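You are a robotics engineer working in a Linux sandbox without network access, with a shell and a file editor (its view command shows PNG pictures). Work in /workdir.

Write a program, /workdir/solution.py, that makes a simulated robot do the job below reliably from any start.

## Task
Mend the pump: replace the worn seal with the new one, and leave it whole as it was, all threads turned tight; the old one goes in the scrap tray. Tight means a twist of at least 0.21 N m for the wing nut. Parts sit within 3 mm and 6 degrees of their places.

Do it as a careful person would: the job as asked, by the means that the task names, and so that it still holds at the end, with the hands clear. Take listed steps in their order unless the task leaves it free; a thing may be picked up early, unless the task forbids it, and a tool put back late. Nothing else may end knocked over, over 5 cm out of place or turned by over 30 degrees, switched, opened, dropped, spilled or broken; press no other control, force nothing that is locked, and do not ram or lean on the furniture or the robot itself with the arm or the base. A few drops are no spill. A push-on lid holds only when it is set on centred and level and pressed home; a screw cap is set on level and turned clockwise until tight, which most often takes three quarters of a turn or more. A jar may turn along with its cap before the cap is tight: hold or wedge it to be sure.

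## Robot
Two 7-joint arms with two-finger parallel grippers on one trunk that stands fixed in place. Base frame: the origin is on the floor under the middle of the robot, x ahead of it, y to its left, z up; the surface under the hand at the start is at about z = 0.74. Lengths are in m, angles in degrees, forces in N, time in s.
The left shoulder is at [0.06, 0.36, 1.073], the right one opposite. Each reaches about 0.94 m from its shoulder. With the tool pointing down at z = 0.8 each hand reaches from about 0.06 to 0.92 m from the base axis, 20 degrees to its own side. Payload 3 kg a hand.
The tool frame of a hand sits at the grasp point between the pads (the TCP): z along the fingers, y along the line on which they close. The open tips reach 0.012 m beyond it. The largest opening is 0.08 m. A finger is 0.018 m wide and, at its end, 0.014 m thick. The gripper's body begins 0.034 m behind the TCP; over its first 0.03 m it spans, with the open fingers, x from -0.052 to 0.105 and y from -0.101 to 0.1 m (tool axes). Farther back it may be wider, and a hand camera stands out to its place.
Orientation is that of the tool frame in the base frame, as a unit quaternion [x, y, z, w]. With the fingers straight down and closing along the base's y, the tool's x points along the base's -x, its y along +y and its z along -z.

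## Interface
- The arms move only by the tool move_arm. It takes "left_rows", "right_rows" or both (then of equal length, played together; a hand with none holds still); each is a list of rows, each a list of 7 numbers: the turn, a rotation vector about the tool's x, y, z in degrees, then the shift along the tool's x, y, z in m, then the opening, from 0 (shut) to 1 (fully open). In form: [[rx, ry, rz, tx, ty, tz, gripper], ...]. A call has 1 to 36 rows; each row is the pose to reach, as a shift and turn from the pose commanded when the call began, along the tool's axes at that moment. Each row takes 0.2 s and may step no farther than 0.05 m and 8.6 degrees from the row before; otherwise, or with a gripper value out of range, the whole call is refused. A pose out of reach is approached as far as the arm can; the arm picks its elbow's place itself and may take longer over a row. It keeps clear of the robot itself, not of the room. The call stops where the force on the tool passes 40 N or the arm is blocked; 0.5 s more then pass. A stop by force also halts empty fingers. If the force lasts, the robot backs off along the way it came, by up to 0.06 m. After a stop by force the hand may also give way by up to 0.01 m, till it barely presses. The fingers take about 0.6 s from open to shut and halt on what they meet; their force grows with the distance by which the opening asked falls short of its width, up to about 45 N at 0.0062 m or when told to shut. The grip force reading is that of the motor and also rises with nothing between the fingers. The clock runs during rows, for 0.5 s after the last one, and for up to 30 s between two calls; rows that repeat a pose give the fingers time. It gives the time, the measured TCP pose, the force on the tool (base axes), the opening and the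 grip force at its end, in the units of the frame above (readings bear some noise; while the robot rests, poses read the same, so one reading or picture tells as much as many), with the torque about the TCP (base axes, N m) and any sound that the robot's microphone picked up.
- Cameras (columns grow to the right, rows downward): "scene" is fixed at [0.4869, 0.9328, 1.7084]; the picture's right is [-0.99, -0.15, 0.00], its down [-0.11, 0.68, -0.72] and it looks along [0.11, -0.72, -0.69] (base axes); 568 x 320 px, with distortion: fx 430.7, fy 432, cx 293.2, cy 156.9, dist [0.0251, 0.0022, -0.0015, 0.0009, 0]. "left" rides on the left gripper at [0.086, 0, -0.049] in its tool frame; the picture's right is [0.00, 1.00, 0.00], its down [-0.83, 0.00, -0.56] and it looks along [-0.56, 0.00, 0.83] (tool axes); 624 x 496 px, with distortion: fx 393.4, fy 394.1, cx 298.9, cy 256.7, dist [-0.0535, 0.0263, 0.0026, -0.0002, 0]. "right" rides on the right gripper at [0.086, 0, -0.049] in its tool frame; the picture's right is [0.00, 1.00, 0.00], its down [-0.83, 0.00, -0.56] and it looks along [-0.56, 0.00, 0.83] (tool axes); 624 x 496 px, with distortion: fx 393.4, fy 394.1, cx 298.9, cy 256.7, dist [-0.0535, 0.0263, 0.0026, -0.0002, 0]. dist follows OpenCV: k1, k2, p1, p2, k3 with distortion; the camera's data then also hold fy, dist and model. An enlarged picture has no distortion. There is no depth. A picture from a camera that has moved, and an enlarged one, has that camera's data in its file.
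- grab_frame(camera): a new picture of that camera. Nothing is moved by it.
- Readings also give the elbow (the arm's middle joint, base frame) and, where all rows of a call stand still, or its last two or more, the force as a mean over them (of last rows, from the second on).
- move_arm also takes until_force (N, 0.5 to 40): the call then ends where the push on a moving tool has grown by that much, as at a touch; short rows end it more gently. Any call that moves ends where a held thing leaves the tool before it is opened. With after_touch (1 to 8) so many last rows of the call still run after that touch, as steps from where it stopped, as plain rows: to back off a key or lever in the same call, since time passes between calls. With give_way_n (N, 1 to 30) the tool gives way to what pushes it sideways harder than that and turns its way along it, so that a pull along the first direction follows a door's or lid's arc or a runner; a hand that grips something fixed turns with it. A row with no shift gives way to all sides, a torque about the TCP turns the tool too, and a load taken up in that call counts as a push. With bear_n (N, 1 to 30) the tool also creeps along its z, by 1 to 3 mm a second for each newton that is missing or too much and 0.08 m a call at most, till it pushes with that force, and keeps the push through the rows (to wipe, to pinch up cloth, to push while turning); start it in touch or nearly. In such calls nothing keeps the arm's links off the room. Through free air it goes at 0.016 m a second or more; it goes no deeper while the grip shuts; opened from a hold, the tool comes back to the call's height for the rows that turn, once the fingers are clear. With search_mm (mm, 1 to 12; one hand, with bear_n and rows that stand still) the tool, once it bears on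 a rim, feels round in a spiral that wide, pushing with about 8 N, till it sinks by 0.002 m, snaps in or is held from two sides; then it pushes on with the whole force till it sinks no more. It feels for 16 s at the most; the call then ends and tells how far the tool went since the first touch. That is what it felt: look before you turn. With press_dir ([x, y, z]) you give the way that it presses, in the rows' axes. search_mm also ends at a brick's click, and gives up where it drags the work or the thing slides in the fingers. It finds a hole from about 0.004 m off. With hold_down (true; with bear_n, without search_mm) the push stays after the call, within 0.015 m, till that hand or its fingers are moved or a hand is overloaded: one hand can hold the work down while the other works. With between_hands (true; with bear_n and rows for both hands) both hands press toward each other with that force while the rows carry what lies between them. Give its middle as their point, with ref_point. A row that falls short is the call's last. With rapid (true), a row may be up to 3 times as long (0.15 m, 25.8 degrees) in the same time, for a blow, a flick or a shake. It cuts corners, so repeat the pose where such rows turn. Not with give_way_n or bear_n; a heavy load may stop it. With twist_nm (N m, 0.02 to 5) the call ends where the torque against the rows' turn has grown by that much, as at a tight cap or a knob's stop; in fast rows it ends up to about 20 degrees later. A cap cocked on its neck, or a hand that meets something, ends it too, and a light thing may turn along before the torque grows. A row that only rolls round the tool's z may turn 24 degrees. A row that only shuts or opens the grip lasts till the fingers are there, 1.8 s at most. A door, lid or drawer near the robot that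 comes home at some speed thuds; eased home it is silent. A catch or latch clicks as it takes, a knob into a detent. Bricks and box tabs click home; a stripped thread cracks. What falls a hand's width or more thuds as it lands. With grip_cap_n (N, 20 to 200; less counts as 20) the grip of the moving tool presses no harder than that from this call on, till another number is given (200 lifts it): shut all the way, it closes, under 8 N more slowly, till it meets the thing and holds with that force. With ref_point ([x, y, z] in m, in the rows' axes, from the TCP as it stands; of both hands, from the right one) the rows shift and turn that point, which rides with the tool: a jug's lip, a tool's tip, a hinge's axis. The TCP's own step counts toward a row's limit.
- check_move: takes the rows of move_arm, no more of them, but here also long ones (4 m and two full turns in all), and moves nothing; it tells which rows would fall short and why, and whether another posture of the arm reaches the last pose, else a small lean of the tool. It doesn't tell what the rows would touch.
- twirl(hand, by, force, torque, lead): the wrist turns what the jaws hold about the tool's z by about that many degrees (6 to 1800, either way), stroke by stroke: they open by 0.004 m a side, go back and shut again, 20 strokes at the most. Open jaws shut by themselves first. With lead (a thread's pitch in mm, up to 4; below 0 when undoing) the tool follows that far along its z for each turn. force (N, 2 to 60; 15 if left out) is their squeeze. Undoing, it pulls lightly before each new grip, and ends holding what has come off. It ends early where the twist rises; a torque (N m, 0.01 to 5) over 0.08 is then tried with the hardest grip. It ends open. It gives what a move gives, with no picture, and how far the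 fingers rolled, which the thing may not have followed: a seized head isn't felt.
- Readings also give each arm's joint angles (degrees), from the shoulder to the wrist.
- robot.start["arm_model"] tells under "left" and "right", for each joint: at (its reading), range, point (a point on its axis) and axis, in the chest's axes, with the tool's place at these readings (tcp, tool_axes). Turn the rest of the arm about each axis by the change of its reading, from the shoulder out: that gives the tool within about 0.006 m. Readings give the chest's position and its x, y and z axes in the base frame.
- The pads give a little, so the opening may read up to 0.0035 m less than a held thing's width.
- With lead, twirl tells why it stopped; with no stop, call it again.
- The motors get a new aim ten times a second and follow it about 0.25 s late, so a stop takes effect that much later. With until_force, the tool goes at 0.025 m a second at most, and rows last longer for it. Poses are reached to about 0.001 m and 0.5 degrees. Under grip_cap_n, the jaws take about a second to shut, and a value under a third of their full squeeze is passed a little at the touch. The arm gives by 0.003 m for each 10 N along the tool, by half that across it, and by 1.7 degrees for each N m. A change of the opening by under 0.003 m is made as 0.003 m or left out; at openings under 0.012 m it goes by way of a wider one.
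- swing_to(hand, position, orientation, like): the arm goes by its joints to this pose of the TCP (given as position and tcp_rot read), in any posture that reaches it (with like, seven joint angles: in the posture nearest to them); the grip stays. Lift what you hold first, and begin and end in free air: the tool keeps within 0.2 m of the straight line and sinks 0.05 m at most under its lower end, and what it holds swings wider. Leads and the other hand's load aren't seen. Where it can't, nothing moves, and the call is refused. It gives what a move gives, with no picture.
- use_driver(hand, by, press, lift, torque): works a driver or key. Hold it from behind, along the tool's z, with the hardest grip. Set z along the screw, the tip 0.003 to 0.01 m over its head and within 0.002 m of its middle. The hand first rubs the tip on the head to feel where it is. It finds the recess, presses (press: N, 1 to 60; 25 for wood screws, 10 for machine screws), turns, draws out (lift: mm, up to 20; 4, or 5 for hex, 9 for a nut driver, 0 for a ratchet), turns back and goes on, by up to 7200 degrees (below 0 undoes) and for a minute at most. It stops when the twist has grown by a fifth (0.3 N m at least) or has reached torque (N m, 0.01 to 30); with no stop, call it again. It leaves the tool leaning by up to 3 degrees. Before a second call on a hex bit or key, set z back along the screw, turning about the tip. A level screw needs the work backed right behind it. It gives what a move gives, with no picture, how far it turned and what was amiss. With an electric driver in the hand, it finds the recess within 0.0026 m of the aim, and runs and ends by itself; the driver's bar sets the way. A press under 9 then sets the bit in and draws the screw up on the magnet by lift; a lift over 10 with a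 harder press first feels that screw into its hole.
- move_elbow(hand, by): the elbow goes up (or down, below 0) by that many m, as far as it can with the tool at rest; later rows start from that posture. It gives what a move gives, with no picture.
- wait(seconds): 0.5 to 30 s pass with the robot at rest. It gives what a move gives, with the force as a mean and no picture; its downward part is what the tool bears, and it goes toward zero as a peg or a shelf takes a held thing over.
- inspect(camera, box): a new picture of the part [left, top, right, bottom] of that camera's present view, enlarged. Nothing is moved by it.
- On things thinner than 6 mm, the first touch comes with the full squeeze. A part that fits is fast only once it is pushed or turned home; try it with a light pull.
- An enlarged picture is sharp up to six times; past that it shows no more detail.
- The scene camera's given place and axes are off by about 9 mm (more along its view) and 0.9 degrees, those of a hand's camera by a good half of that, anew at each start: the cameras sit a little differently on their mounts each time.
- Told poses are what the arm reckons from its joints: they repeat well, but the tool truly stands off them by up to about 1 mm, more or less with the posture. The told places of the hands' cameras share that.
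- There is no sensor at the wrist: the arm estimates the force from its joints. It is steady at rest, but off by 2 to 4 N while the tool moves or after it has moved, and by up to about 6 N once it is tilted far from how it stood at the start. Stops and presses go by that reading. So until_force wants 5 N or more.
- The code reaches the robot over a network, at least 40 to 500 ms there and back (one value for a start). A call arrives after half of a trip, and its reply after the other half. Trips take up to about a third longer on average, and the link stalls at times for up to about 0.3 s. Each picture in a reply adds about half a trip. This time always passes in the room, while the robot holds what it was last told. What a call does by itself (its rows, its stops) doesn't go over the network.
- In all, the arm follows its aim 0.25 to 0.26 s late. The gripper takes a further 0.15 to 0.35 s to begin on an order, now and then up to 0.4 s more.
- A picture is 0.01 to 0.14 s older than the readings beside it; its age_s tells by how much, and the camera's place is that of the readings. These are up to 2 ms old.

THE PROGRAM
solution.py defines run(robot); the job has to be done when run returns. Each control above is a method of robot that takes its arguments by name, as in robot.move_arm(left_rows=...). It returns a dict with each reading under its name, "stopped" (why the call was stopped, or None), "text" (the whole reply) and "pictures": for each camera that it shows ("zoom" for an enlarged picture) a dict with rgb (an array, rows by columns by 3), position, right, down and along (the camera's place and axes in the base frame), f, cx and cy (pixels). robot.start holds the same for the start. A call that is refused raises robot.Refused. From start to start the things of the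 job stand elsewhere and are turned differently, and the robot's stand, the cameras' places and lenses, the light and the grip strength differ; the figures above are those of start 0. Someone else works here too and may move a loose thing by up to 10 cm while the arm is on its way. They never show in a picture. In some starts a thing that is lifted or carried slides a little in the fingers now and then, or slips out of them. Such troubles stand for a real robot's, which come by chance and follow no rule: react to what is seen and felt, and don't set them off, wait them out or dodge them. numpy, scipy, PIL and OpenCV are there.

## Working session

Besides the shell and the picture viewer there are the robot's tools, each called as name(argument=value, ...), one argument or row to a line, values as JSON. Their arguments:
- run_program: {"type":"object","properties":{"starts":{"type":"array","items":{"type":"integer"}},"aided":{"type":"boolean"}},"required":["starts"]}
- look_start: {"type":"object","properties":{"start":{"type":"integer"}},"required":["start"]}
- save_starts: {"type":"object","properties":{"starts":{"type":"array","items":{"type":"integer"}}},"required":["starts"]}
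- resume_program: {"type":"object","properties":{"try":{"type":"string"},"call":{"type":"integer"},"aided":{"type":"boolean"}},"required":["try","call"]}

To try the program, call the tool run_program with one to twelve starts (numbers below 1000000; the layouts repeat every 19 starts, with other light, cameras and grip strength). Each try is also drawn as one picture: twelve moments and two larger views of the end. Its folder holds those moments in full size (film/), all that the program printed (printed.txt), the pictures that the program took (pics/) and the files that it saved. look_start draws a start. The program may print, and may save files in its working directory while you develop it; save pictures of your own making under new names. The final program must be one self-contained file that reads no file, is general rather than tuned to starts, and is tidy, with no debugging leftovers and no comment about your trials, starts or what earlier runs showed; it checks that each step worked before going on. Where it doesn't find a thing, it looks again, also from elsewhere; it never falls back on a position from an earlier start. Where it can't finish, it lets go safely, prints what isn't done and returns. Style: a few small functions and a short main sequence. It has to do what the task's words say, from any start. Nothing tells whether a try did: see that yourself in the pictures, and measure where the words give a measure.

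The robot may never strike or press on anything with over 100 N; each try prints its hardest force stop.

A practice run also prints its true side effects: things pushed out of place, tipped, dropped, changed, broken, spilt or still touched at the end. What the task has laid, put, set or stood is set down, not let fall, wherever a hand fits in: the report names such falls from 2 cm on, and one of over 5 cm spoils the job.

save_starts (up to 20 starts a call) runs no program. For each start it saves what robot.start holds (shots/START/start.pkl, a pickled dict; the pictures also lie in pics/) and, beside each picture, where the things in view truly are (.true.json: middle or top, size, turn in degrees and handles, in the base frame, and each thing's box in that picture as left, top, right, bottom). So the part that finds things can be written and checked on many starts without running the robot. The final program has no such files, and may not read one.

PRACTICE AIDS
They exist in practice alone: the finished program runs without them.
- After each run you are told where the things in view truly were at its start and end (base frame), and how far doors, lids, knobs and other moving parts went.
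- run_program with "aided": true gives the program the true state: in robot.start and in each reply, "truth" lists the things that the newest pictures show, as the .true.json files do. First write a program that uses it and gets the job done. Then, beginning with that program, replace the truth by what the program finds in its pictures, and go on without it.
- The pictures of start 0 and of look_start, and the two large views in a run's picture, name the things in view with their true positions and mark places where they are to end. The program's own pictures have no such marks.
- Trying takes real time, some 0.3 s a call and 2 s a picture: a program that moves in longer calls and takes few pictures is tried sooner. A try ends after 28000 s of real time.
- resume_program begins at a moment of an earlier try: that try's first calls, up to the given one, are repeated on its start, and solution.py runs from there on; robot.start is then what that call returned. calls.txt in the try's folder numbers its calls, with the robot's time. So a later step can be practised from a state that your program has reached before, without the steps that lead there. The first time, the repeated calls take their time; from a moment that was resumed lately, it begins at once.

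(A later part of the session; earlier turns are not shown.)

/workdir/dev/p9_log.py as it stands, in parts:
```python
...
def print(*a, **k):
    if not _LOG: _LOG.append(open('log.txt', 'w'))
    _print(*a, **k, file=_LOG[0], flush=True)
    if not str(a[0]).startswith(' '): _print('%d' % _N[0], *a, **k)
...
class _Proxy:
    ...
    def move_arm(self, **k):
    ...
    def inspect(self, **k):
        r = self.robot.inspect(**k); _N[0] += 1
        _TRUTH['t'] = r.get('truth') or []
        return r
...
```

run_program(
  starts=[542,543,544,545,546,547,548,549,550,551,552,553],
  aided=false,
)

```text
start 542: the program ran to its end; ended at 1317 s after 496 calls; force stops 0; side effects: none; picture: runs/066_start542/film.png
truly, at the start (base frame, m): new seal middle [0.543, -0.045, 0.747], turned 39.0 degrees; three eared casing middle [0.726, 0.06, 0.823], turned -90.0 degrees; wing nut middle [0.776, 0.06, 0.826], turned -90.0 degrees; wing nut middle [0.703, 0.106, 0.826], turned -90.0 degrees; wing nut middle [0.703, 0.014, 0.826], turned -90.0 degrees; scrap top [0.749, -0.166, 0.744], turned 164.0 degrees; scrap tray middle [0.749, -0.166, 0.751], turned 164.0 degrees
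truly, at the end (base frame, m): new seal middle [0.725, 0.06, 0.796], turned 44.0 degrees; three eared casing middle [0.726, 0.06, 0.823], turned -90.0 degrees; wing nut middle [0.776, 0.06, 0.826], turned 151.0 degrees; wing nut middle [0.703, 0.106, 0.826], turned 50.0 degrees; wing nut middle [0.703, 0.014, 0.826], turned 32.0 degrees; worn seal middle [0.747, -0.167, 0.751], turned -85.0 degrees; scrap top [0.749, -0.166, 0.744], turned 164.0 degrees
Trying again: the new seal is not where it was
Trying again: the wing nut 3 is not in its place
The wing nut 3 is tight, at a twist of 0.56 N m.
The wing nut 2 is tight, at a twist of 0.64 N m.
The wing nut 1 is tight, at a twist of 0.66 N m.
The pump is mended and the worn seal is in the tray.

start 543: the program ran to its end; ended at 1003 s after 396 calls; force stops 0; side effects: none; picture: runs/066_start543/film.png
truly, at the start (base frame, m): new seal middle [0.657, 0.157, 0.747], turned 103.0 degrees; three eared casing middle [0.726, 0.01, 0.823], turned -90.0 degrees; wing nut middle [0.776, 0.01, 0.826], turned -90.0 degrees; wing nut middle [0.703, 0.056, 0.826], turned -90.0 degrees; wing nut middle [0.703, -0.036, 0.826], turned -90.0 degrees; scrap top [0.601, -0.11, 0.744], turned -14.0 degrees; scrap tray middle [0.601, -0.11, 0.751], turned -14.0 degrees
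truly, at the end (base frame, m): new seal middle [0.725, 0.01, 0.796], turned 96.0 degrees; three eared casing middle [0.726, 0.01, 0.823], turned -90.0 degrees; wing nut middle [0.776, 0.01, 0.826], turned -27.0 degrees; wing nut middle [0.703, 0.056, 0.826], turned 39.0 degrees; wing nut middle [0.703, -0.036, 0.826], turned 27.0 degrees; worn seal middle [0.599, -0.108, 0.751], turned -92.0 degrees; scrap top [0.601, -0.11, 0.744], turned -14.0 degrees
The wing nut 3 is tight, at a twist of 0.58 N m.
The wing nut 2 is tight, at a twist of 0.73 N m.
The wing nut 1 is tight, at a twist of 0.71 N m.
The pump is mended and the worn seal is in the tray.

start 544: the program ran to its end; ended at 1104 s after 420 calls; force stops 0; side effects: none; picture: runs/066_start544/film.png
truly, at the start (base frame, m): new seal middle [0.655, -0.117, 0.747], turned -174.0 degrees; three eared casing middle [0.676, 0.01, 0.823], turned -90.0 degrees; impeller retainer middle [0.675, 0.01, 0.828], turned -90.0 degrees; wing nut middle [0.726, 0.01, 0.826], turned -90.0 degrees; wing nut middle [0.653, 0.056, 0.826], turned -90.0 degrees; wing nut middle [0.653, -0.036, 0.826], turned -90.0 degrees; scrap top [0.735, -0.24, 0.744], turned -90.0 degrees; scrap tray middle [0.735, -0.24, 0.751], turned -90.0 degrees
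truly, at the end (base frame, m): new seal middle [0.675, 0.01, 0.796], turned -135.0 degrees; three eared casing middle [0.677, 0.01, 0.823], turned -90.0 degrees; impeller retainer middle [0.675, 0.01, 0.828], turned -93.0 degrees; wing nut middle [0.726, 0.01, 0.826], turned -35.0 degrees; wing nut middle [0.653, 0.056, 0.826], turned 51.0 degrees; wing nut middle [0.653, -0.036, 0.826], turned 30.0 degrees; worn seal middle [0.738, -0.238, 0.751], turned -85.0 degrees; scrap top [0.735, -0.24, 0.744], turned -90.0 degrees
Trying again: the impeller is not where it was
The wing nut 3 is tight, at a twist of 0.71 N m.
The wing nut 2 is tight, at a twist of 0.60 N m.
The wing nut 1 is tight, at a twist of 0.65 N m.
The pump is mended and the worn seal is in the tray.

start 545: the program ran to its end; ended at 1019 s after 411 calls; force stops 0; side effects: none; picture: runs/066_start545/film.png
truly, at the start (base frame, m): new seal middle [0.609, 0.214, 0.747], turned 60.0 degrees; three eared casing middle [0.626, 0.06, 0.823], turned -90.0 degrees; impeller retainer middle [0.625, 0.06, 0.828], turned -90.0 degrees; wing nut middle [0.676, 0.06, 0.826], turned -90.0 degrees; wing nut middle [0.603, 0.106, 0.826], turned -90.0 degrees; wing nut middle [0.603, 0.014, 0.826], turned -90.0 degrees; scrap top [0.685, -0.19, 0.744], turned -90.0 degrees; leaflet middle [0.851, 0.148, 0.873], turned -82.0 degrees; scrap tray middle [0.685, -0.19, 0.751], turned -90.0 degrees
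truly, at the end (base frame, m): new seal middle [0.625, 0.06, 0.796], turned 71.0 degrees; three eared casing middle [0.626, 0.06, 0.823], turned -89.0 degrees; impeller retainer middle [0.625, 0.06, 0.828], turned -93.0 degrees; wing nut middle [0.676, 0.06, 0.826], turned -42.0 degrees; wing nut middle [0.603, 0.106, 0.826], turned 46.0 degrees; wing nut middle [0.603, 0.014, 0.826], turned 27.0 degrees; worn seal middle [0.688, -0.188, 0.751], turned -84.0 degrees; scrap top [0.685, -0.19, 0.744], turned -90.0 degrees
The wing nut 3 is tight, at a twist of 0.87 N m.
The wing nut 2 is tight, at a twist of 0.75 N m.
The wing nut 1 is tight, at a twist of 0.74 N m.
The pump is mended and the worn seal is in the tray.

start 546: the program ran to its end; ended at 1002 s after 406 calls; force stops 0; side effects: none; picture: runs/066_start546/film.png
truly, at the start (base frame, m): new seal middle [0.607, 0.007, 0.747], turned 66.0 degrees; three eared casing middle [0.626, 0.16, 0.823], turned -90.0 degrees; wing nut middle [0.676, 0.16, 0.826], turned -90.0 degrees; wing nut middle [0.603, 0.206, 0.826], turned -90.0 degrees; wing nut middle [0.603, 0.114, 0.826], turned -90.0 degrees; scrap top [0.685, -0.09, 0.744], turned -90.0 degrees; scrap tray middle [0.685, -0.09, 0.751], turned -90.0 degrees
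truly, at the end (base frame, m): new seal middle [0.625, 0.16, 0.796], turned 75.0 degrees; three eared casing middle [0.626, 0.16, 0.823], turned -89.0 degrees; wing nut middle [0.676, 0.16, 0.826], turned -32.0 degrees; wing nut middle [0.603, 0.206, 0.826], turned 45.0 degrees; wing nut middle [0.603, 0.114, 0.826], turned 29.0 degrees; worn seal middle [0.686, -0.089, 0.751], turned -89.0 degrees; scrap top [0.685, -0.09, 0.744], turned -90.0 degrees
Trying again: the wing nut 3 left the fingers
The wing nut 3 is tight, at a twist of 0.43 N m.
The wing nut 2 is tight, at a twist of 0.43 N m.
The wing nut 1 is tight, at a twist of 0.21 N m.
The pump is mended and the worn seal is in the tray.

start 547: the program ran to its end; ended at 1134 s after 423 calls; force stops 0; side effects: none; picture: runs/066_start547/film.png
truly, at the start (base frame, m): new seal middle [0.805, -0.002, 0.747], turned 128.0 degrees; three eared casing middle [0.726, 0.11, 0.823], turned -90.0 degrees; impeller retainer middle [0.725, 0.11, 0.828], turned -90.0 degrees; wing nut middle [0.776, 0.11, 0.826], turned -90.0 degrees; wing nut middle [0.703, 0.156, 0.826], turned -90.0 degrees; wing nut middle [0.703, 0.064, 0.826], turned -90.0 degrees; scrap top [0.785, -0.14, 0.744], turned -90.0 degrees; scrap tray middle [0.785, -0.14, 0.751], turned -90.0 degrees
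truly, at the end (base frame, m): new seal middle [0.725, 0.11, 0.796], turned -72.0 degrees; three eared casing middle [0.726, 0.109, 0.823], turned -89.0 degrees; impeller retainer middle [0.725, 0.11, 0.828], turned -93.0 degrees; wing nut middle [0.776, 0.11, 0.826], turned -41.0 degrees; wing nut middle [0.703, 0.156, 0.826], turned 45.0 degrees; wing nut middle [0.703, 0.064, 0.826], turned 30.0 degrees; worn seal middle [0.786, -0.14, 0.751], turned -99.0 degrees; scrap top [0.785, -0.14, 0.744], turned -90.0 degrees
The wing nut 3 is tight, at a twist of 0.62 N m.
The wing nut 2 is tight, at a twist of 0.60 N m.
The wing nut 1 is tight, at a twist of 0.68 N m.
The pump is mended and the worn seal is in the tray.

start 548: the program ran to its end; ended at 1034 s after 405 calls; force stops 0; side effects: none; picture: runs/066_start548/film.png
truly, at the start (base frame, m): new seal middle [0.719, -0.047, 0.747], turned -134.0 degrees; three eared casing middle [0.676, 0.11, 0.823], turned -90.0 degrees; impeller retainer middle [0.675, 0.11, 0.828], turned -90.0 degrees; wing nut middle [0.726, 0.11, 0.826], turned -90.0 degrees; wing nut middle [0.653, 0.156, 0.826], turned -90.0 degrees; wing nut middle [0.653, 0.064, 0.826], turned -90.0 degrees; scrap top [0.735, -0.14, 0.744], turned -90.0 degrees; scrap tray middle [0.735, -0.14, 0.751], turned -90.0 degrees; leaflet middle [0.962, 0.1, 0.873], turned -88.0 degrees
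truly, at the end (base frame, m): new seal middle [0.675, 0.11, 0.796], turned -79.0 degrees; three eared casing middle [0.676, 0.11, 0.823], turned -89.0 degrees; impeller retainer middle [0.675, 0.11, 0.828], turned -93.0 degrees; wing nut middle [0.726, 0.11, 0.826], turned -32.0 degrees; wing nut middle [0.653, 0.156, 0.826], turned 29.0 degrees; wing nut middle [0.653, 0.064, 0.826], turned 27.0 degrees; worn seal middle [0.738, -0.14, 0.751], turned -82.0 degrees; scrap top [0.735, -0.14, 0.744], turned -90.0 degrees
The wing nut 3 is tight, at a twist of 0.78 N m.
The wing nut 2 is tight, at a twist of 0.69 N m.
The wing nut 1 is tight, at a twist of 0.57 N m.
The pump is mended and the worn seal is in the tray.

start 549: the program ran to its end; ended at 1235 s after 468 calls; force stops 0; side effects: none; picture: runs/066_start549/film.png
truly, at the start (base frame, m): new seal middle [0.801, -0.073, 0.747], turned -151.0 degrees; three eared casing middle [0.776, 0.11, 0.823], turned -90.0 degrees; wing nut middle [0.826, 0.11, 0.826], turned -90.0 degrees; wing nut middle [0.753, 0.156, 0.826], turned -90.0 degrees; wing nut middle [0.753, 0.064, 0.826], turned -90.0 degrees; scrap top [0.69, -0.092, 0.744], turned -100.0 degrees; scrap tray middle [0.69, -0.092, 0.751], turned -100.0 degrees
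truly, at the end (base frame, m): new seal middle [0.775, 0.11, 0.796], turned -45.0 degrees; three eared casing middle [0.776, 0.11, 0.823], turned -90.0 degrees; wing nut middle [0.826, 0.11, 0.826], turned -42.0 degrees; wing nut middle [0.753, 0.156, 0.826], turned 35.0 degrees; wing nut middle [0.753, 0.064, 0.826], turned 31.0 degrees; worn seal middle [0.691, -0.094, 0.751], turned -93.0 degrees; scrap top [0.69, -0.092, 0.744], turned -100.0 degrees
Trying again: the impeller left the fingers
The wing nut 3 is tight, at a twist of 0.55 N m.
The wing nut 2 is tight, at a twist of 0.57 N m.
The wing nut 1 is tight, at a twist of 0.62 N m.
The pump is mended and the worn seal is in the tray.

start 550: the program ran to its end; ended at 1163 s after 513 calls; force stops 0; side effects: none; picture: runs/066_start550/film.png
truly, at the start (base frame, m): new seal middle [0.712, 0.161, 0.747], turned -147.0 degrees; three eared casing middle [0.626, 0.11, 0.823], turned -90.0 degrees; wing nut middle [0.676, 0.11, 0.826], turned -90.0 degrees; wing nut middle [0.603, 0.156, 0.826], turned -90.0 degrees; wing nut middle [0.603, 0.064, 0.826], turned -90.0 degrees; scrap top [0.6, -0.091, 0.744], turned 92.0 degrees; scrap tray middle [0.6, -0.091, 0.751], turned 92.0 degrees
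truly, at the end (base frame, m): new seal middle [0.626, 0.11, 0.796], turned -75.0 degrees; three eared casing middle [0.627, 0.11, 0.823], turned -90.0 degrees; wing nut middle [0.676, 0.11, 0.826], turned -40.0 degrees; wing nut middle [0.603, 0.156, 0.826], turned 46.0 degrees; wing nut middle [0.603, 0.064, 0.826], turned 23.0 degrees; worn seal middle [0.598, -0.09, 0.751], turned -89.0 degrees; scrap top [0.6, -0.091, 0.744], turned 92.0 degrees
Trying again: the impeller left the fingers
Trying again: the new seal left the fingers
Trying again: the impeller left the fingers
The wing nut 3 is tight, at a twist of 0.74 N m.
The wing nut 2 is tight, at a twist of 0.69 N m.
The wing nut 1 is tight, at a twist of 0.66 N m.
The pump is mended and the worn seal is in the tray.

start 551: the program ran to its end; ended at 1118 s after 405 calls; force stops 0; side effects: none; picture: runs/066_start551/film.png
truly, at the start (base frame, m): new seal middle [0.571, -0.064, 0.747], turned 117.0 degrees; three eared casing middle [0.676, 0.16, 0.823], turned -90.0 degrees; impeller retainer middle [0.675, 0.16, 0.828], turned -90.0 degrees; wing nut middle [0.726, 0.16, 0.826], turned -90.0 degrees; wing nut middle [0.653, 0.206, 0.826], turned -90.0 degrees; wing nut middle [0.653, 0.114, 0.826], turned -90.0 degrees; scrap top [0.723, 0.007, 0.744], turned -88.0 degrees; scrap tray middle [0.723, 0.007, 0.751], turned -88.0 degrees
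truly, at the end (base frame, m): three eared casing middle [0.676, 0.16, 0.823], turned -89.0 degrees; impeller retainer middle [0.675, 0.16, 0.828], turned -92.0 degrees; wing nut middle [0.726, 0.16, 0.826], turned -34.0 degrees; wing nut middle [0.653, 0.206, 0.826], turned 40.0 degrees; wing nut middle [0.653, 0.114, 0.826], turned 12.0 degrees; worn seal middle [0.726, 0.003, 0.751], turned -87.0 degrees; scrap top [0.723, 0.007, 0.744], turned -88.0 degrees
The wing nut 3 is tight, at a twist of 0.70 N m.
The wing nut 2 is tight, at a twist of 0.82 N m.
The wing nut 1 is tight, at a twist of 0.64 N m.
The pump is mended and the worn seal is in the tray.

start 552: the program ran to its end; ended at 1031 s after 397 calls; force stops 0; side effects: none; picture: runs/066_start552/film.png
truly, at the start (base frame, m): new seal middle [0.744, 0.272, 0.747], turned 35.0 degrees; three eared casing middle [0.776, 0.16, 0.823], turned -90.0 degrees; wing nut middle [0.826, 0.16, 0.826], turned -90.0 degrees; wing nut middle [0.753, 0.206, 0.826], turned -90.0 degrees; wing nut middle [0.753, 0.114, 0.826], turned -90.0 degrees; scrap top [0.673, 0.028, 0.744], turned -44.0 degrees; scrap tray middle [0.673, 0.028, 0.751], turned -44.0 degrees
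truly, at the end (base frame, m): new seal middle [0.775, 0.16, 0.796], turned -44.0 degrees; three eared casing middle [0.776, 0.16, 0.823], turned -90.0 degrees; wing nut middle [0.826, 0.16, 0.826], turned -33.0 degrees; wing nut middle [0.753, 0.206, 0.826], turned 40.0 degrees; wing nut middle [0.753, 0.114, 0.826], turned 31.0 degrees; worn seal middle [0.676, 0.027, 0.751], turned -62.0 degrees; scrap top [0.673, 0.028, 0.744], turned -44.0 degrees
The wing nut 3 is tight, at a twist of 0.72 N m.
The wing nut 2 is tight, at a twist of 0.76 N m.
The wing nut 1 is tight, at a twist of 0.99 N m.
The pump is mended and the worn seal is in the tray.

start 553: the program ran to its end; ended at 1093 s after 406 calls; force stops 0; side effects: none; picture: runs/066_start553/film.png
truly, at the start (base frame, m): new seal middle [0.735, 0.166, 0.747], turned -3.0 degrees; three eared casing middle [0.626, 0.21, 0.823], turned -90.0 degrees; impeller retainer middle [0.625, 0.21, 0.828], turned -90.0 degrees; wing nut middle [0.676, 0.21, 0.826], turned -90.0 degrees; wing nut middle [0.603, 0.256, 0.826], turned -90.0 degrees; wing nut middle [0.603, 0.164, 0.826], turned -90.0 degrees; scrap top [0.685, -0.04, 0.744], turned -90.0 degrees; scrap tray middle [0.685, -0.04, 0.751], turned -90.0 degrees
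truly, at the end (base frame, m): new seal middle [0.625, 0.21, 0.796], turned -41.0 degrees; three eared casing middle [0.626, 0.209, 0.823], turned -90.0 degrees; impeller retainer middle [0.625, 0.21, 0.828], turned -92.0 degrees; wing nut middle [0.676, 0.21, 0.826], turned -47.0 degrees; wing nut middle [0.603, 0.256, 0.826], turned 55.0 degrees; wing nut middle [0.603, 0.164, 0.826], turned 20.0 degrees; worn seal middle [0.687, -0.038, 0.751], turned -88.0 degrees; scrap top [0.685, -0.04, 0.744], turned -90.0 degrees
The wing nut 3 is tight, at a twist of 0.97 N m.
The wing nut 2 is tight, at a twist of 0.97 N m.
The wing nut 1 is tight, at a twist of 0.58 N m.
The pump is mended and the worn seal is in the tray.
```

```bash
cd /workdir/runs/066_start546; ls; cat printed.txt | head -30; tail -40 calls.txt | cut -c1-260
```

```text
calls.txt
film
film.png
pics
printed.txt
solution.py
Trying again: the wing nut 3 left the fingers
The wing nut 3 is tight, at a twist of 0.43 N m.
The wing nut 2 is tight, at a twist of 0.43 N m.
The wing nut 1 is tight, at a twist of 0.21 N m.
The pump is mended and the worn seal is in the tray.
367 900.4 s move_arm
368 905.0 s move_arm
369 907.1 s move_arm
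370 911.5 s move_arm
371 913.7 s move_arm
372 918.3 s move_arm
373 920.4 s move_arm
374 924.9 s move_arm
375 927.1 s move_arm
376 931.5 s move_arm
377 934.1 s move_arm
378 938.8 s move_arm
379 941.3 s move_arm
380 945.6 s move_arm
381 947.8 s move_arm
382 952.4 s move_arm
383 954.5 s move_arm
384 959.2 s move_arm
385 961.4 s move_arm
386 966.0 s move_arm
387 968.6 s move_arm
388 973.2 s move_arm
389 975.3 s move_arm
390 980.0 s move_arm
391 981.4 s move_arm
392 982.8 s move_arm
393 984.0 s move_arm
394 984.0 s inspect
395 986.4 s move_arm
396 987.3 s swing_to
397 989.5 s move_arm
398 990.8 s move_arm
399 991.8 s move_arm
400 992.8 s move_arm
401 993.8 s move_arm
402 995.6 s move_arm
403 996.7 s move_arm
404 996.8 s inspect
405 1000.8 s move_arm
406 1002.2 s move_arm
```

View /workdir/runs/066_start546/film.png

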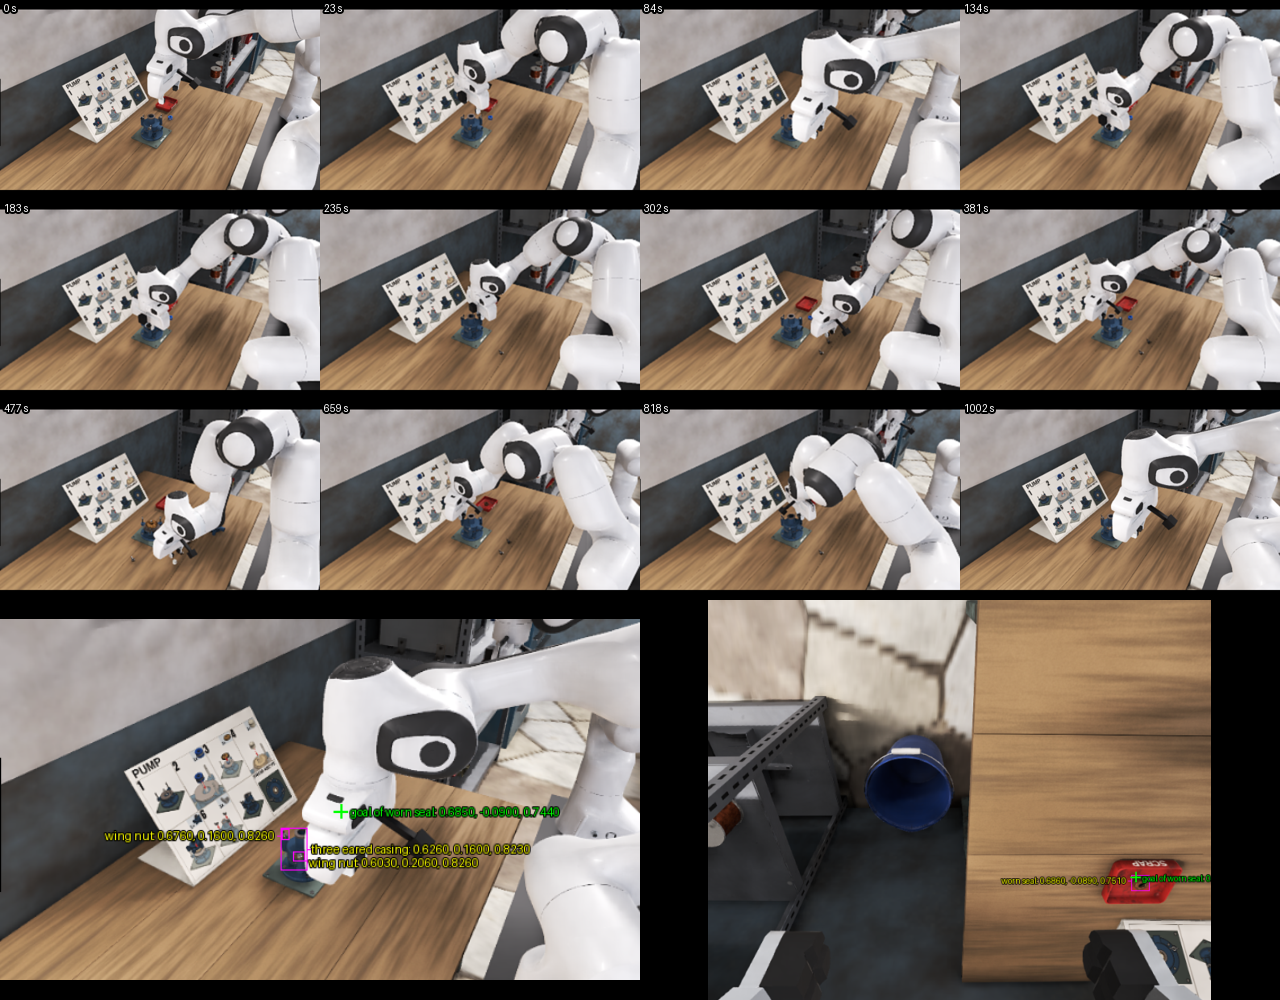

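```bash
cd /workdir/dev; cat p9_log.py; cat t_tq.py
```

```text
# ---- development log, not part of the final program
np.set_printoptions(precision=4, suppress=True, linewidth=200)
import sys as _sys
_N = [0]
_print = print
_LOG = []
def print(*a, **k):
    if not _LOG: _LOG.append(open('log.txt', 'w'))
    _print(*a, **k, file=_LOG[0], flush=True)
    if not str(a[0]).startswith(' '): _print('%d' % _N[0], *a, **k)
import pickle as _pk
REPLAY = None
LIMIT = [1200]
def _read(path):
    out = []
    with open(path + '/log.pkl', 'rb') as f:
        try:
            while True: out.append(_pk.load(f))
        except EOFError: return out
class _Tape:
    def __init__(self, robot):
        self.robot, self.Refused, self.out = robot, robot.Refused, open('log.pkl', 'wb')
        self.old = _read('/workdir/runs/' + REPLAY[0])[:REPLAY[1] + 1] if REPLAY else []
        self.start = self.call('start', {})
    def call(self, name, k):
        if _N[0] > LIMIT[0]: raise SystemExit('call limit')
        if self.old:
            n0, k0, r = self.old.pop(0)
            if n0 != name: raise SystemExit('replay diverges at %d: %s vs %s' % (_N[0] + 1, n0, name))
            for key in k:
                if key.endswith('rows') and (np.shape(k[key]) != np.shape(k0.get(key)) or np.abs((np.array(k[key]) - k0[key]) * [1, 1, 1, 1000, 1000, 1000, 10]).max() > 0.3): print('  !! replay differs at', _N[0] + 1)
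            r = {**r, 'pictures': {c: {**p, 'rgb': cv2.imdecode(p['rgb'], 1)} for c, p in r.get('pictures', {}).items()}}
        else:
            r = self.robot.start if name == 'start' else getattr(self.robot, name)(**k)
        _pk.dump((name, k, {**r, 'pictures': {c: {**p, 'rgb': cv2.imencode('.png', np.asarray(p['rgb']))[1]} for c, p in (r.get('pictures') or {}).items()}}), self.out); self.out.flush()
        return r
    def __getattr__(self, name): return lambda **k: self.call(name, k)
INJECT = {}
_RNG = []
def _inject(robot, k):
    """Open the fingers in the middle of a carry, as a stand-in for a slip."""
    f = _sys._getframe(2)
    while f and f.f_code.co_name != 'travel': f = f.f_back
    if not f or not f.f_locals['arm'].load: return None
    arm = f.f_locals['arm']; name = arm.load.name.rstrip(' 123')
    if not _RNG: _RNG.append(np.random.default_rng(int(np.asarray(robot.start['pictures']['left']['rgb'])[::7, ::7].sum())))
    rng = _RNG[0]; key = arm.side + '_rows'; rows = [list(r) for r in k[key]]
    p, left = INJECT.get(name, (0, 0))
    if rng.random() >= p or left == 0 or len(rows) < 7: return None
    INJECT[name] = (p, left - 1)
    at = int(rng.integers(0, len(rows) - 4)); rows = rows[:at + 5]
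    for row in rows[at:]: row[6] = (arm.load.width + 0.007) / 0.08
    r = robot.move_arm(**{key: rows}); _N[0] += 1
    print('inject %s at row %d of %d' % (arm.load.name, at, len(k[key])), np.round(r[arm.side + '_position'], 3), r.get('heard') or '')
    r = robot.move_arm(**{key: [[0, 0, 0, 0, 0, 0, 0]] * 2})
    return {**r, 'stopped': 'injected'}
class _Proxy:
    def __init__(self, robot): self.robot = _Tape(robot); self.start, self.Refused = self.robot.start, robot.Refused
    def move_arm(self, **k):
        r = _inject(self.robot, k) or self.robot.move_arm(**k); _N[0] += 1
        s = 'left' if 'left_rows' in k else 'right'; f = _sys._getframe(2); names = []
        while f and len(names) < 2:
            if f.f_code.co_name not in ('play', 'move', 'go', 'call', '<genexpr>'): names.append(f.f_code.co_name)
            f = f.f_back
        q = Rotation.from_quat(r[s + '_tcp_rot']).as_matrix(); P = np.eye(4); P[:3, :3] = q
        print('  %d %.0fs %s %s n%d' % (_N[0], r['clock'], s[0], '<'.join(names), len(k[s + '_rows'])), np.array(r[s + '_position']), aim_of(P, -60 if s == 'left' else 60)[3:].round(1), 'F', r[s + '_wrist_force'], 'Tz', r[s + '_wrist_torque'][2], 'gap', r[s + '_finger_gap'], r.get('heard') or '', (r['stopped'] or '')[:110])
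        return r
    def swing_to(self, **k):
        r = self.robot.swing_to(**k); _N[0] += 1
        print('  %d swing err' % _N[0], ((np.array(r[k['hand'] + '_position']) - k['position']) * 1000).round(1), r['stopped'] or '')
        return r
    def check_move(self, **k):
        r = self.robot.check_move(**k); _N[0] += 1
        bad = [r[key] for key in r if key.endswith('would fall short') and r[key]]
        if bad: print('  %d check_move' % _N[0], str(bad)[:150])
        return r
    def inspect(self, **k):
        r = self.robot.inspect(**k); _N[0] += 1
        _TRUTH['t'] = r.get('truth') or []
        return r
def _p(pose): return '%s yaw %.1f tilt %.0f' % (pose[:3, 3], yaw_of(pose), tilt_of(pose))
_spot = spot
def spot(view, thing, span, *a):
    r = _spot(view, thing, span, *a)
    print('    %d spot %s span %.3f agree %.2f' % (_N[0], thing.name, span, r[0]), _p(r[1]), 'moved', ((r[1][:3, 3] - thing.pose[:3, 3]) * 1000).round(1), _T(thing.name, r[1]))
    return r
_tri = triangulate
def triangulate(views, thing, span, reach, free, calibrate=False):
    p = _tri(views, thing, span, reach, free, calibrate)
    print('    %d' % _N[0], 'calib' if calibrate else 'confirm ' + thing.name, _p(p), *(('mount', views[0].mount[:3, 3] * 1000, turn_of(views[0].mount)) if calibrate else ()), np.round([v.agreement(thing.shape, p) for v in views], 2), '' if calibrate else _T(thing.name, p))
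    return p
_scan = scan
def scan(bench, arm, thing, span, askew):
    n = _N[0]; r = _scan(bench, arm, thing, span, askew)
    print('    %d scan %s span %.2f %s tiles %d:' % (_N[0], thing.name, span, 'askew' * askew, _N[0] - n - 1), *('%.2f %s;' % (v.agreement(f.shape, f.pose), _p(f.pose)) for f, v in r))
    return r
_hunt = hunt
def hunt(bench, thing):
    n = _N[0]; print('  %d hunt %s from' % (n, thing.name), _p(thing.pose)); _hunt(bench, thing)
    print('found %s' % thing.name, (thing.middle * 1000).round(), 'tilt %.0f' % tilt_of(thing.pose), 'in %d calls' % (_N[0] - n), _T(thing.name, thing.pose))
_TRUTH = {}
_refine = refine
def refine(view, thing, pose, free):
    r = _refine(view, thing, pose, free)
    if free == (1, 2): print('    %d held %s agree %.2f' % (_N[0], thing.name, r[0]), _p(r[1]), _T(thing.name, _TRUTH['tool']))
    return r
_ch = Arm.check_hold
def _check_hold(self):
    _TRUTH['tool'] = self.pose(); h = self.hold; _ch(self); d = between(h, self.hold)
    print('    %d hold changed' % _N[0], (d[:3, 3] * 1000).round(2), 'yaw %.1f' % yaw_of(d))
Arm.check_hold = _check_hold
def _T(name, pose):
    c = [t for t in _TRUTH.get('t', []) if 'centre' in t and name.rstrip(' 123') in t['name'] and not (name == 'impeller' and 'retainer' in t['name'])]
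    if not c: return ''
    t = min(c, key=lambda t: np.linalg.norm(t['centre'] - pose[:3, 3]))
    return 'TRUE %s yaw %s tilt %s' % (t['centre'], t.get('yaw'), t.get('tilt'))
_cg = choose_grasp
def choose_grasp(bench, thing, first):
    r = _cg(bench, thing, first)
    print('    %d grasp %s' % (_N[0], thing.name), _p(thing.pose), r[0].side, r[1], 'opening %.4f' % r[2])
    return r
_run = run
def run(robot):
    _run(_Proxy(robot))
import re, sys, glob
for f in sorted(glob.glob('/workdir/runs/%s_start*/log.txt' % sys.argv[1])):
    L = open(f).read().split('\n'); cur = None
    for i, l in enumerate(L):
        if 'grip<tighten' in l:
            prev = [x for x in L[i - 14:i] if 'run_down' in x]
            sp = [x for x in L[i - 6:i] if 'spot wing' in x]
            def ym(x): return float(re.findall(r'\[([^\]]*)\]', x)[1].split()[2])
            def tz(x): return float(re.search(r'Tz (\S+)', x).group(1))
            j = i; seq = []
            while 'tighten<' in L[j + 1] or j == i:
                j += 1
                if 'tighten<' not in L[j]: break
                seq.append('%.0f:%.2f' % (ym(L[j]), tz(L[j])))
            end = [x for x in L[j:j + 5] if 'spot wing' in x]
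            print(f[-11:-8], end[0].split()[4] if end else '?', 'stop %.0f' % ym(prev[-1]) if prev else '', 'true', sp[-1].split('TRUE')[-1].split('yaw')[1].split()[0] if sp and 'TRUE' in sp[-1] else '?', 'T0 %.2f' % tz(l), ' '.join(seq), '-> true', end[0].split('TRUE')[-1].split('yaw')[1].split()[0] if end and 'TRUE' in end[0] else '?')
```

```bash
cd /workdir/dev; cp ../solution.py /tmp/final_v60.py; cat > ../solution.py <<'EOF'
import numpy as np
def show(tag, r):
    print(tag, 'Tz', r['left_wrist_torque'], 'gap', r['left_finger_gap'], 'grip', r['left_finger_force'], 'F', r['left_wrist_force'], 'j', r['left_joint angles'], r['left_position'], r.get('stopped'), r.get('heard'))
def run(robot):
    show('start', robot.start)
    for k in range(8):
        r = robot.move_arm(left_rows=[[0, 0, 5, 0, 0, 0, 0]] * 2)
        show('turn %d' % (5 * k + 5), r)
        r = robot.wait(seconds=0.5)
        show('   wait', r)
        if k == 2:
            robot.inspect(camera='left', box=[200, 200, 420, 400])
    r = robot.move_arm(left_rows=[[0, 0, 0, 0, 0, 0, 0.25]] * 2)
    show('open', r)
    r = robot.move_arm(left_rows=[[0, 0, 0, 0, 0, -0.04, 0.25]] * 2)
    show('up', r)
EOF
```

```text
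(no output)
```

resume_program(
  try="runs/066_start546",
  call=398,
  aided=true,
)

```text
start 546: the program ran to its end; ended at 1010 s after 19 calls; force stops 0; side effects: none; picture: runs/067_start546/film.png
truly, at the start (base frame, m): new seal middle [0.607, 0.007, 0.747], turned 66.0 degrees; three eared casing middle [0.626, 0.16, 0.823], turned -90.0 degrees; wing nut middle [0.676, 0.16, 0.826], turned -90.0 degrees; wing nut middle [0.603, 0.206, 0.826], turned -90.0 degrees; wing nut middle [0.603, 0.114, 0.826], turned -90.0 degrees; scrap top [0.685, -0.09, 0.744], turned -90.0 degrees; scrap tray middle [0.685, -0.09, 0.751], turned -90.0 degrees
truly, at the end (base frame, m): new seal middle [0.625, 0.16, 0.796], turned 75.0 degrees; three eared casing middle [0.626, 0.16, 0.823], turned -89.0 degrees; wing nut middle [0.676, 0.16, 0.826], turned -32.0 degrees; wing nut middle [0.603, 0.206, 0.826], turned 33.0 degrees; wing nut middle [0.603, 0.114, 0.826], turned 29.0 degrees; worn seal middle [0.686, -0.089, 0.751], turned -89.0 degrees; scrap top [0.685, -0.09, 0.744], turned -90.0 degrees; leaflet middle [0.902, 0.129, 0.873], turned -92.0 degrees; scrap tray middle [0.685, -0.09, 0.751], turned -90.0 degrees
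25.3, 34.9, 80.4] [0.604, 0.2069, 0.8406] None None
turn 10 Tz [0.28, -0.4, 0.35] gap 0.0032 grip 34.2 F [1.3, -0.4, 0.9] j [-17.2, 28.3, 32.2, 123.0, -26.2, 35.4, 76.0] [0.604, 0.2068, 0.8407] None None
   wait Tz [0.36, -0.41, 0.31] gap 0.0029 grip 33.9 F [1.3, -0.1, 0.9] j [-17.1, 28.2, 32.1, 122.9, -26.3, 35.5, 76.0] [0.6039, 0.2068, 0.8407] None None
turn 15 Tz [0.18, 0.05, 0.46] gap 0.004 grip 34.0 F [6.5, -3.6, 2.1] j [-18.1, 28.5, 33.0, 123.1, -26.7, 35.3, 71.3] [0.6039, 0.2067, 0.8408] None None
   wait Tz [0.18, 0.06, 0.48] gap 0.0036 grip 33.6 F [6.2, -3.5, 2.2] j [-18.1, 28.5, 33.1, 123.1, -26.6, 35.3, 71.3] [0.6039, 0.2067, 0.8408] None None
turn 20 Tz [0.19, -0.35, 0.54] gap 0.0049 grip 33.9 F [0.8, -3.8, 0.0] j [-18.9, 28.7, 33.8, 123.1, -27.4, 35.3, 67.0] [0.6039, 0.2067, 0.8409] None None
   wait Tz [0.15, -0.32, 0.53] gap 0.0047 grip 33.9 F [1.0, -3.8, 0.0] j [-18.9, 28.7, 33.8, 123.1, -27.4, 35.3, 66.9] [0.6039, 0.2067, 0.8409] None None
turn 25 Tz [0.38, -0.31, 0.52] gap 0.0059 grip 33.8 F [5.0, -2.9, 0.1] j [-19.5, 28.9, 34.5, 123.1, -28.1, 35.4, 62.6] [0.6038, 0.2066, 0.841] None None
   wait Tz [0.27, -0.24, 0.52] gap 0.0055 grip 33.8 F [4.8, -2.9, 0.1] j [-19.5, 28.9, 34.4, 123.1, -28.2, 35.4, 62.6] [0.6038, 0.2066, 0.841] None None
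turn 30 Tz [0.12, -0.61, 0.59] gap 0.0068 grip 34.0 F [0.6, -3.8, -0.6] j [-20.5, 29.2, 35.4, 123.0, -28.6, 35.6, 57.7] [0.6038, 0.2066, 0.841] None None
   wait Tz [0.03, -0.49, 0.53] gap 0.0067 grip 33.7 F [-0.2, -3.6, -0.2] j [-20.5, 29.2, 35.4, 123.1, -28.7, 35.6, 57.6] [0.6038, 0.2066, 0.841] None None
turn 35 Tz [0.27, -0.44, 0.57] gap 0.0076 grip 34.2 F [2.5, -4.3, 0.3] j [-21.1, 29.5, 36.0, 122.9, -29.4, 35.9, 53.5] [0.6039, 0.2066, 0.8411] None None
   wait Tz [0.19, -0.36, 0.52] gap 0.0074 grip 33.5 F [1.5, -4.1, 0.3] j [-21.1, 29.5, 36.0, 122.9, -29.4, 35.9, 53.4] [0.6039, 0.2066, 0.8411] None None
turn 40 Tz [0.0, 0.11, 0.56] gap 0.0086 grip 34.2 F [1.8, -4.5, 3.1] j [-21.8, 29.8, 36.7, 122.8, -30.2, 36.2, 48.9] [0.6041, 0.2066, 0.8411] None None
   wait Tz [0.1, -0.04, 0.54] gap 0.0084 grip 33.9 F [2.6, -4.7, 1.6] j [-21.8, 29.8, 36.8, 122.8, -30.2, 36.2, 48.8] [0.604, 0.2066, 0.8411] None None
open Tz [0.12, -0.44, -0.17] gap 0.0203 grip 0.1 F [-1.7, -0.5, -0.3] j [-22.1, 29.7, 37.0, 123.0, -30.4, 36.1, 47.9] [0.6033, 0.2073, 0.8409] None None
up Tz [0.09, -0.06, -0.09] gap 0.0203 grip 0.1 F [0.8, -0.9, 0.0] j [-26.2, 25.4, 42.1, 123.4, -26.5, 40.1, 45.3] [0.6034, 0.2068, 0.8805] None None
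```

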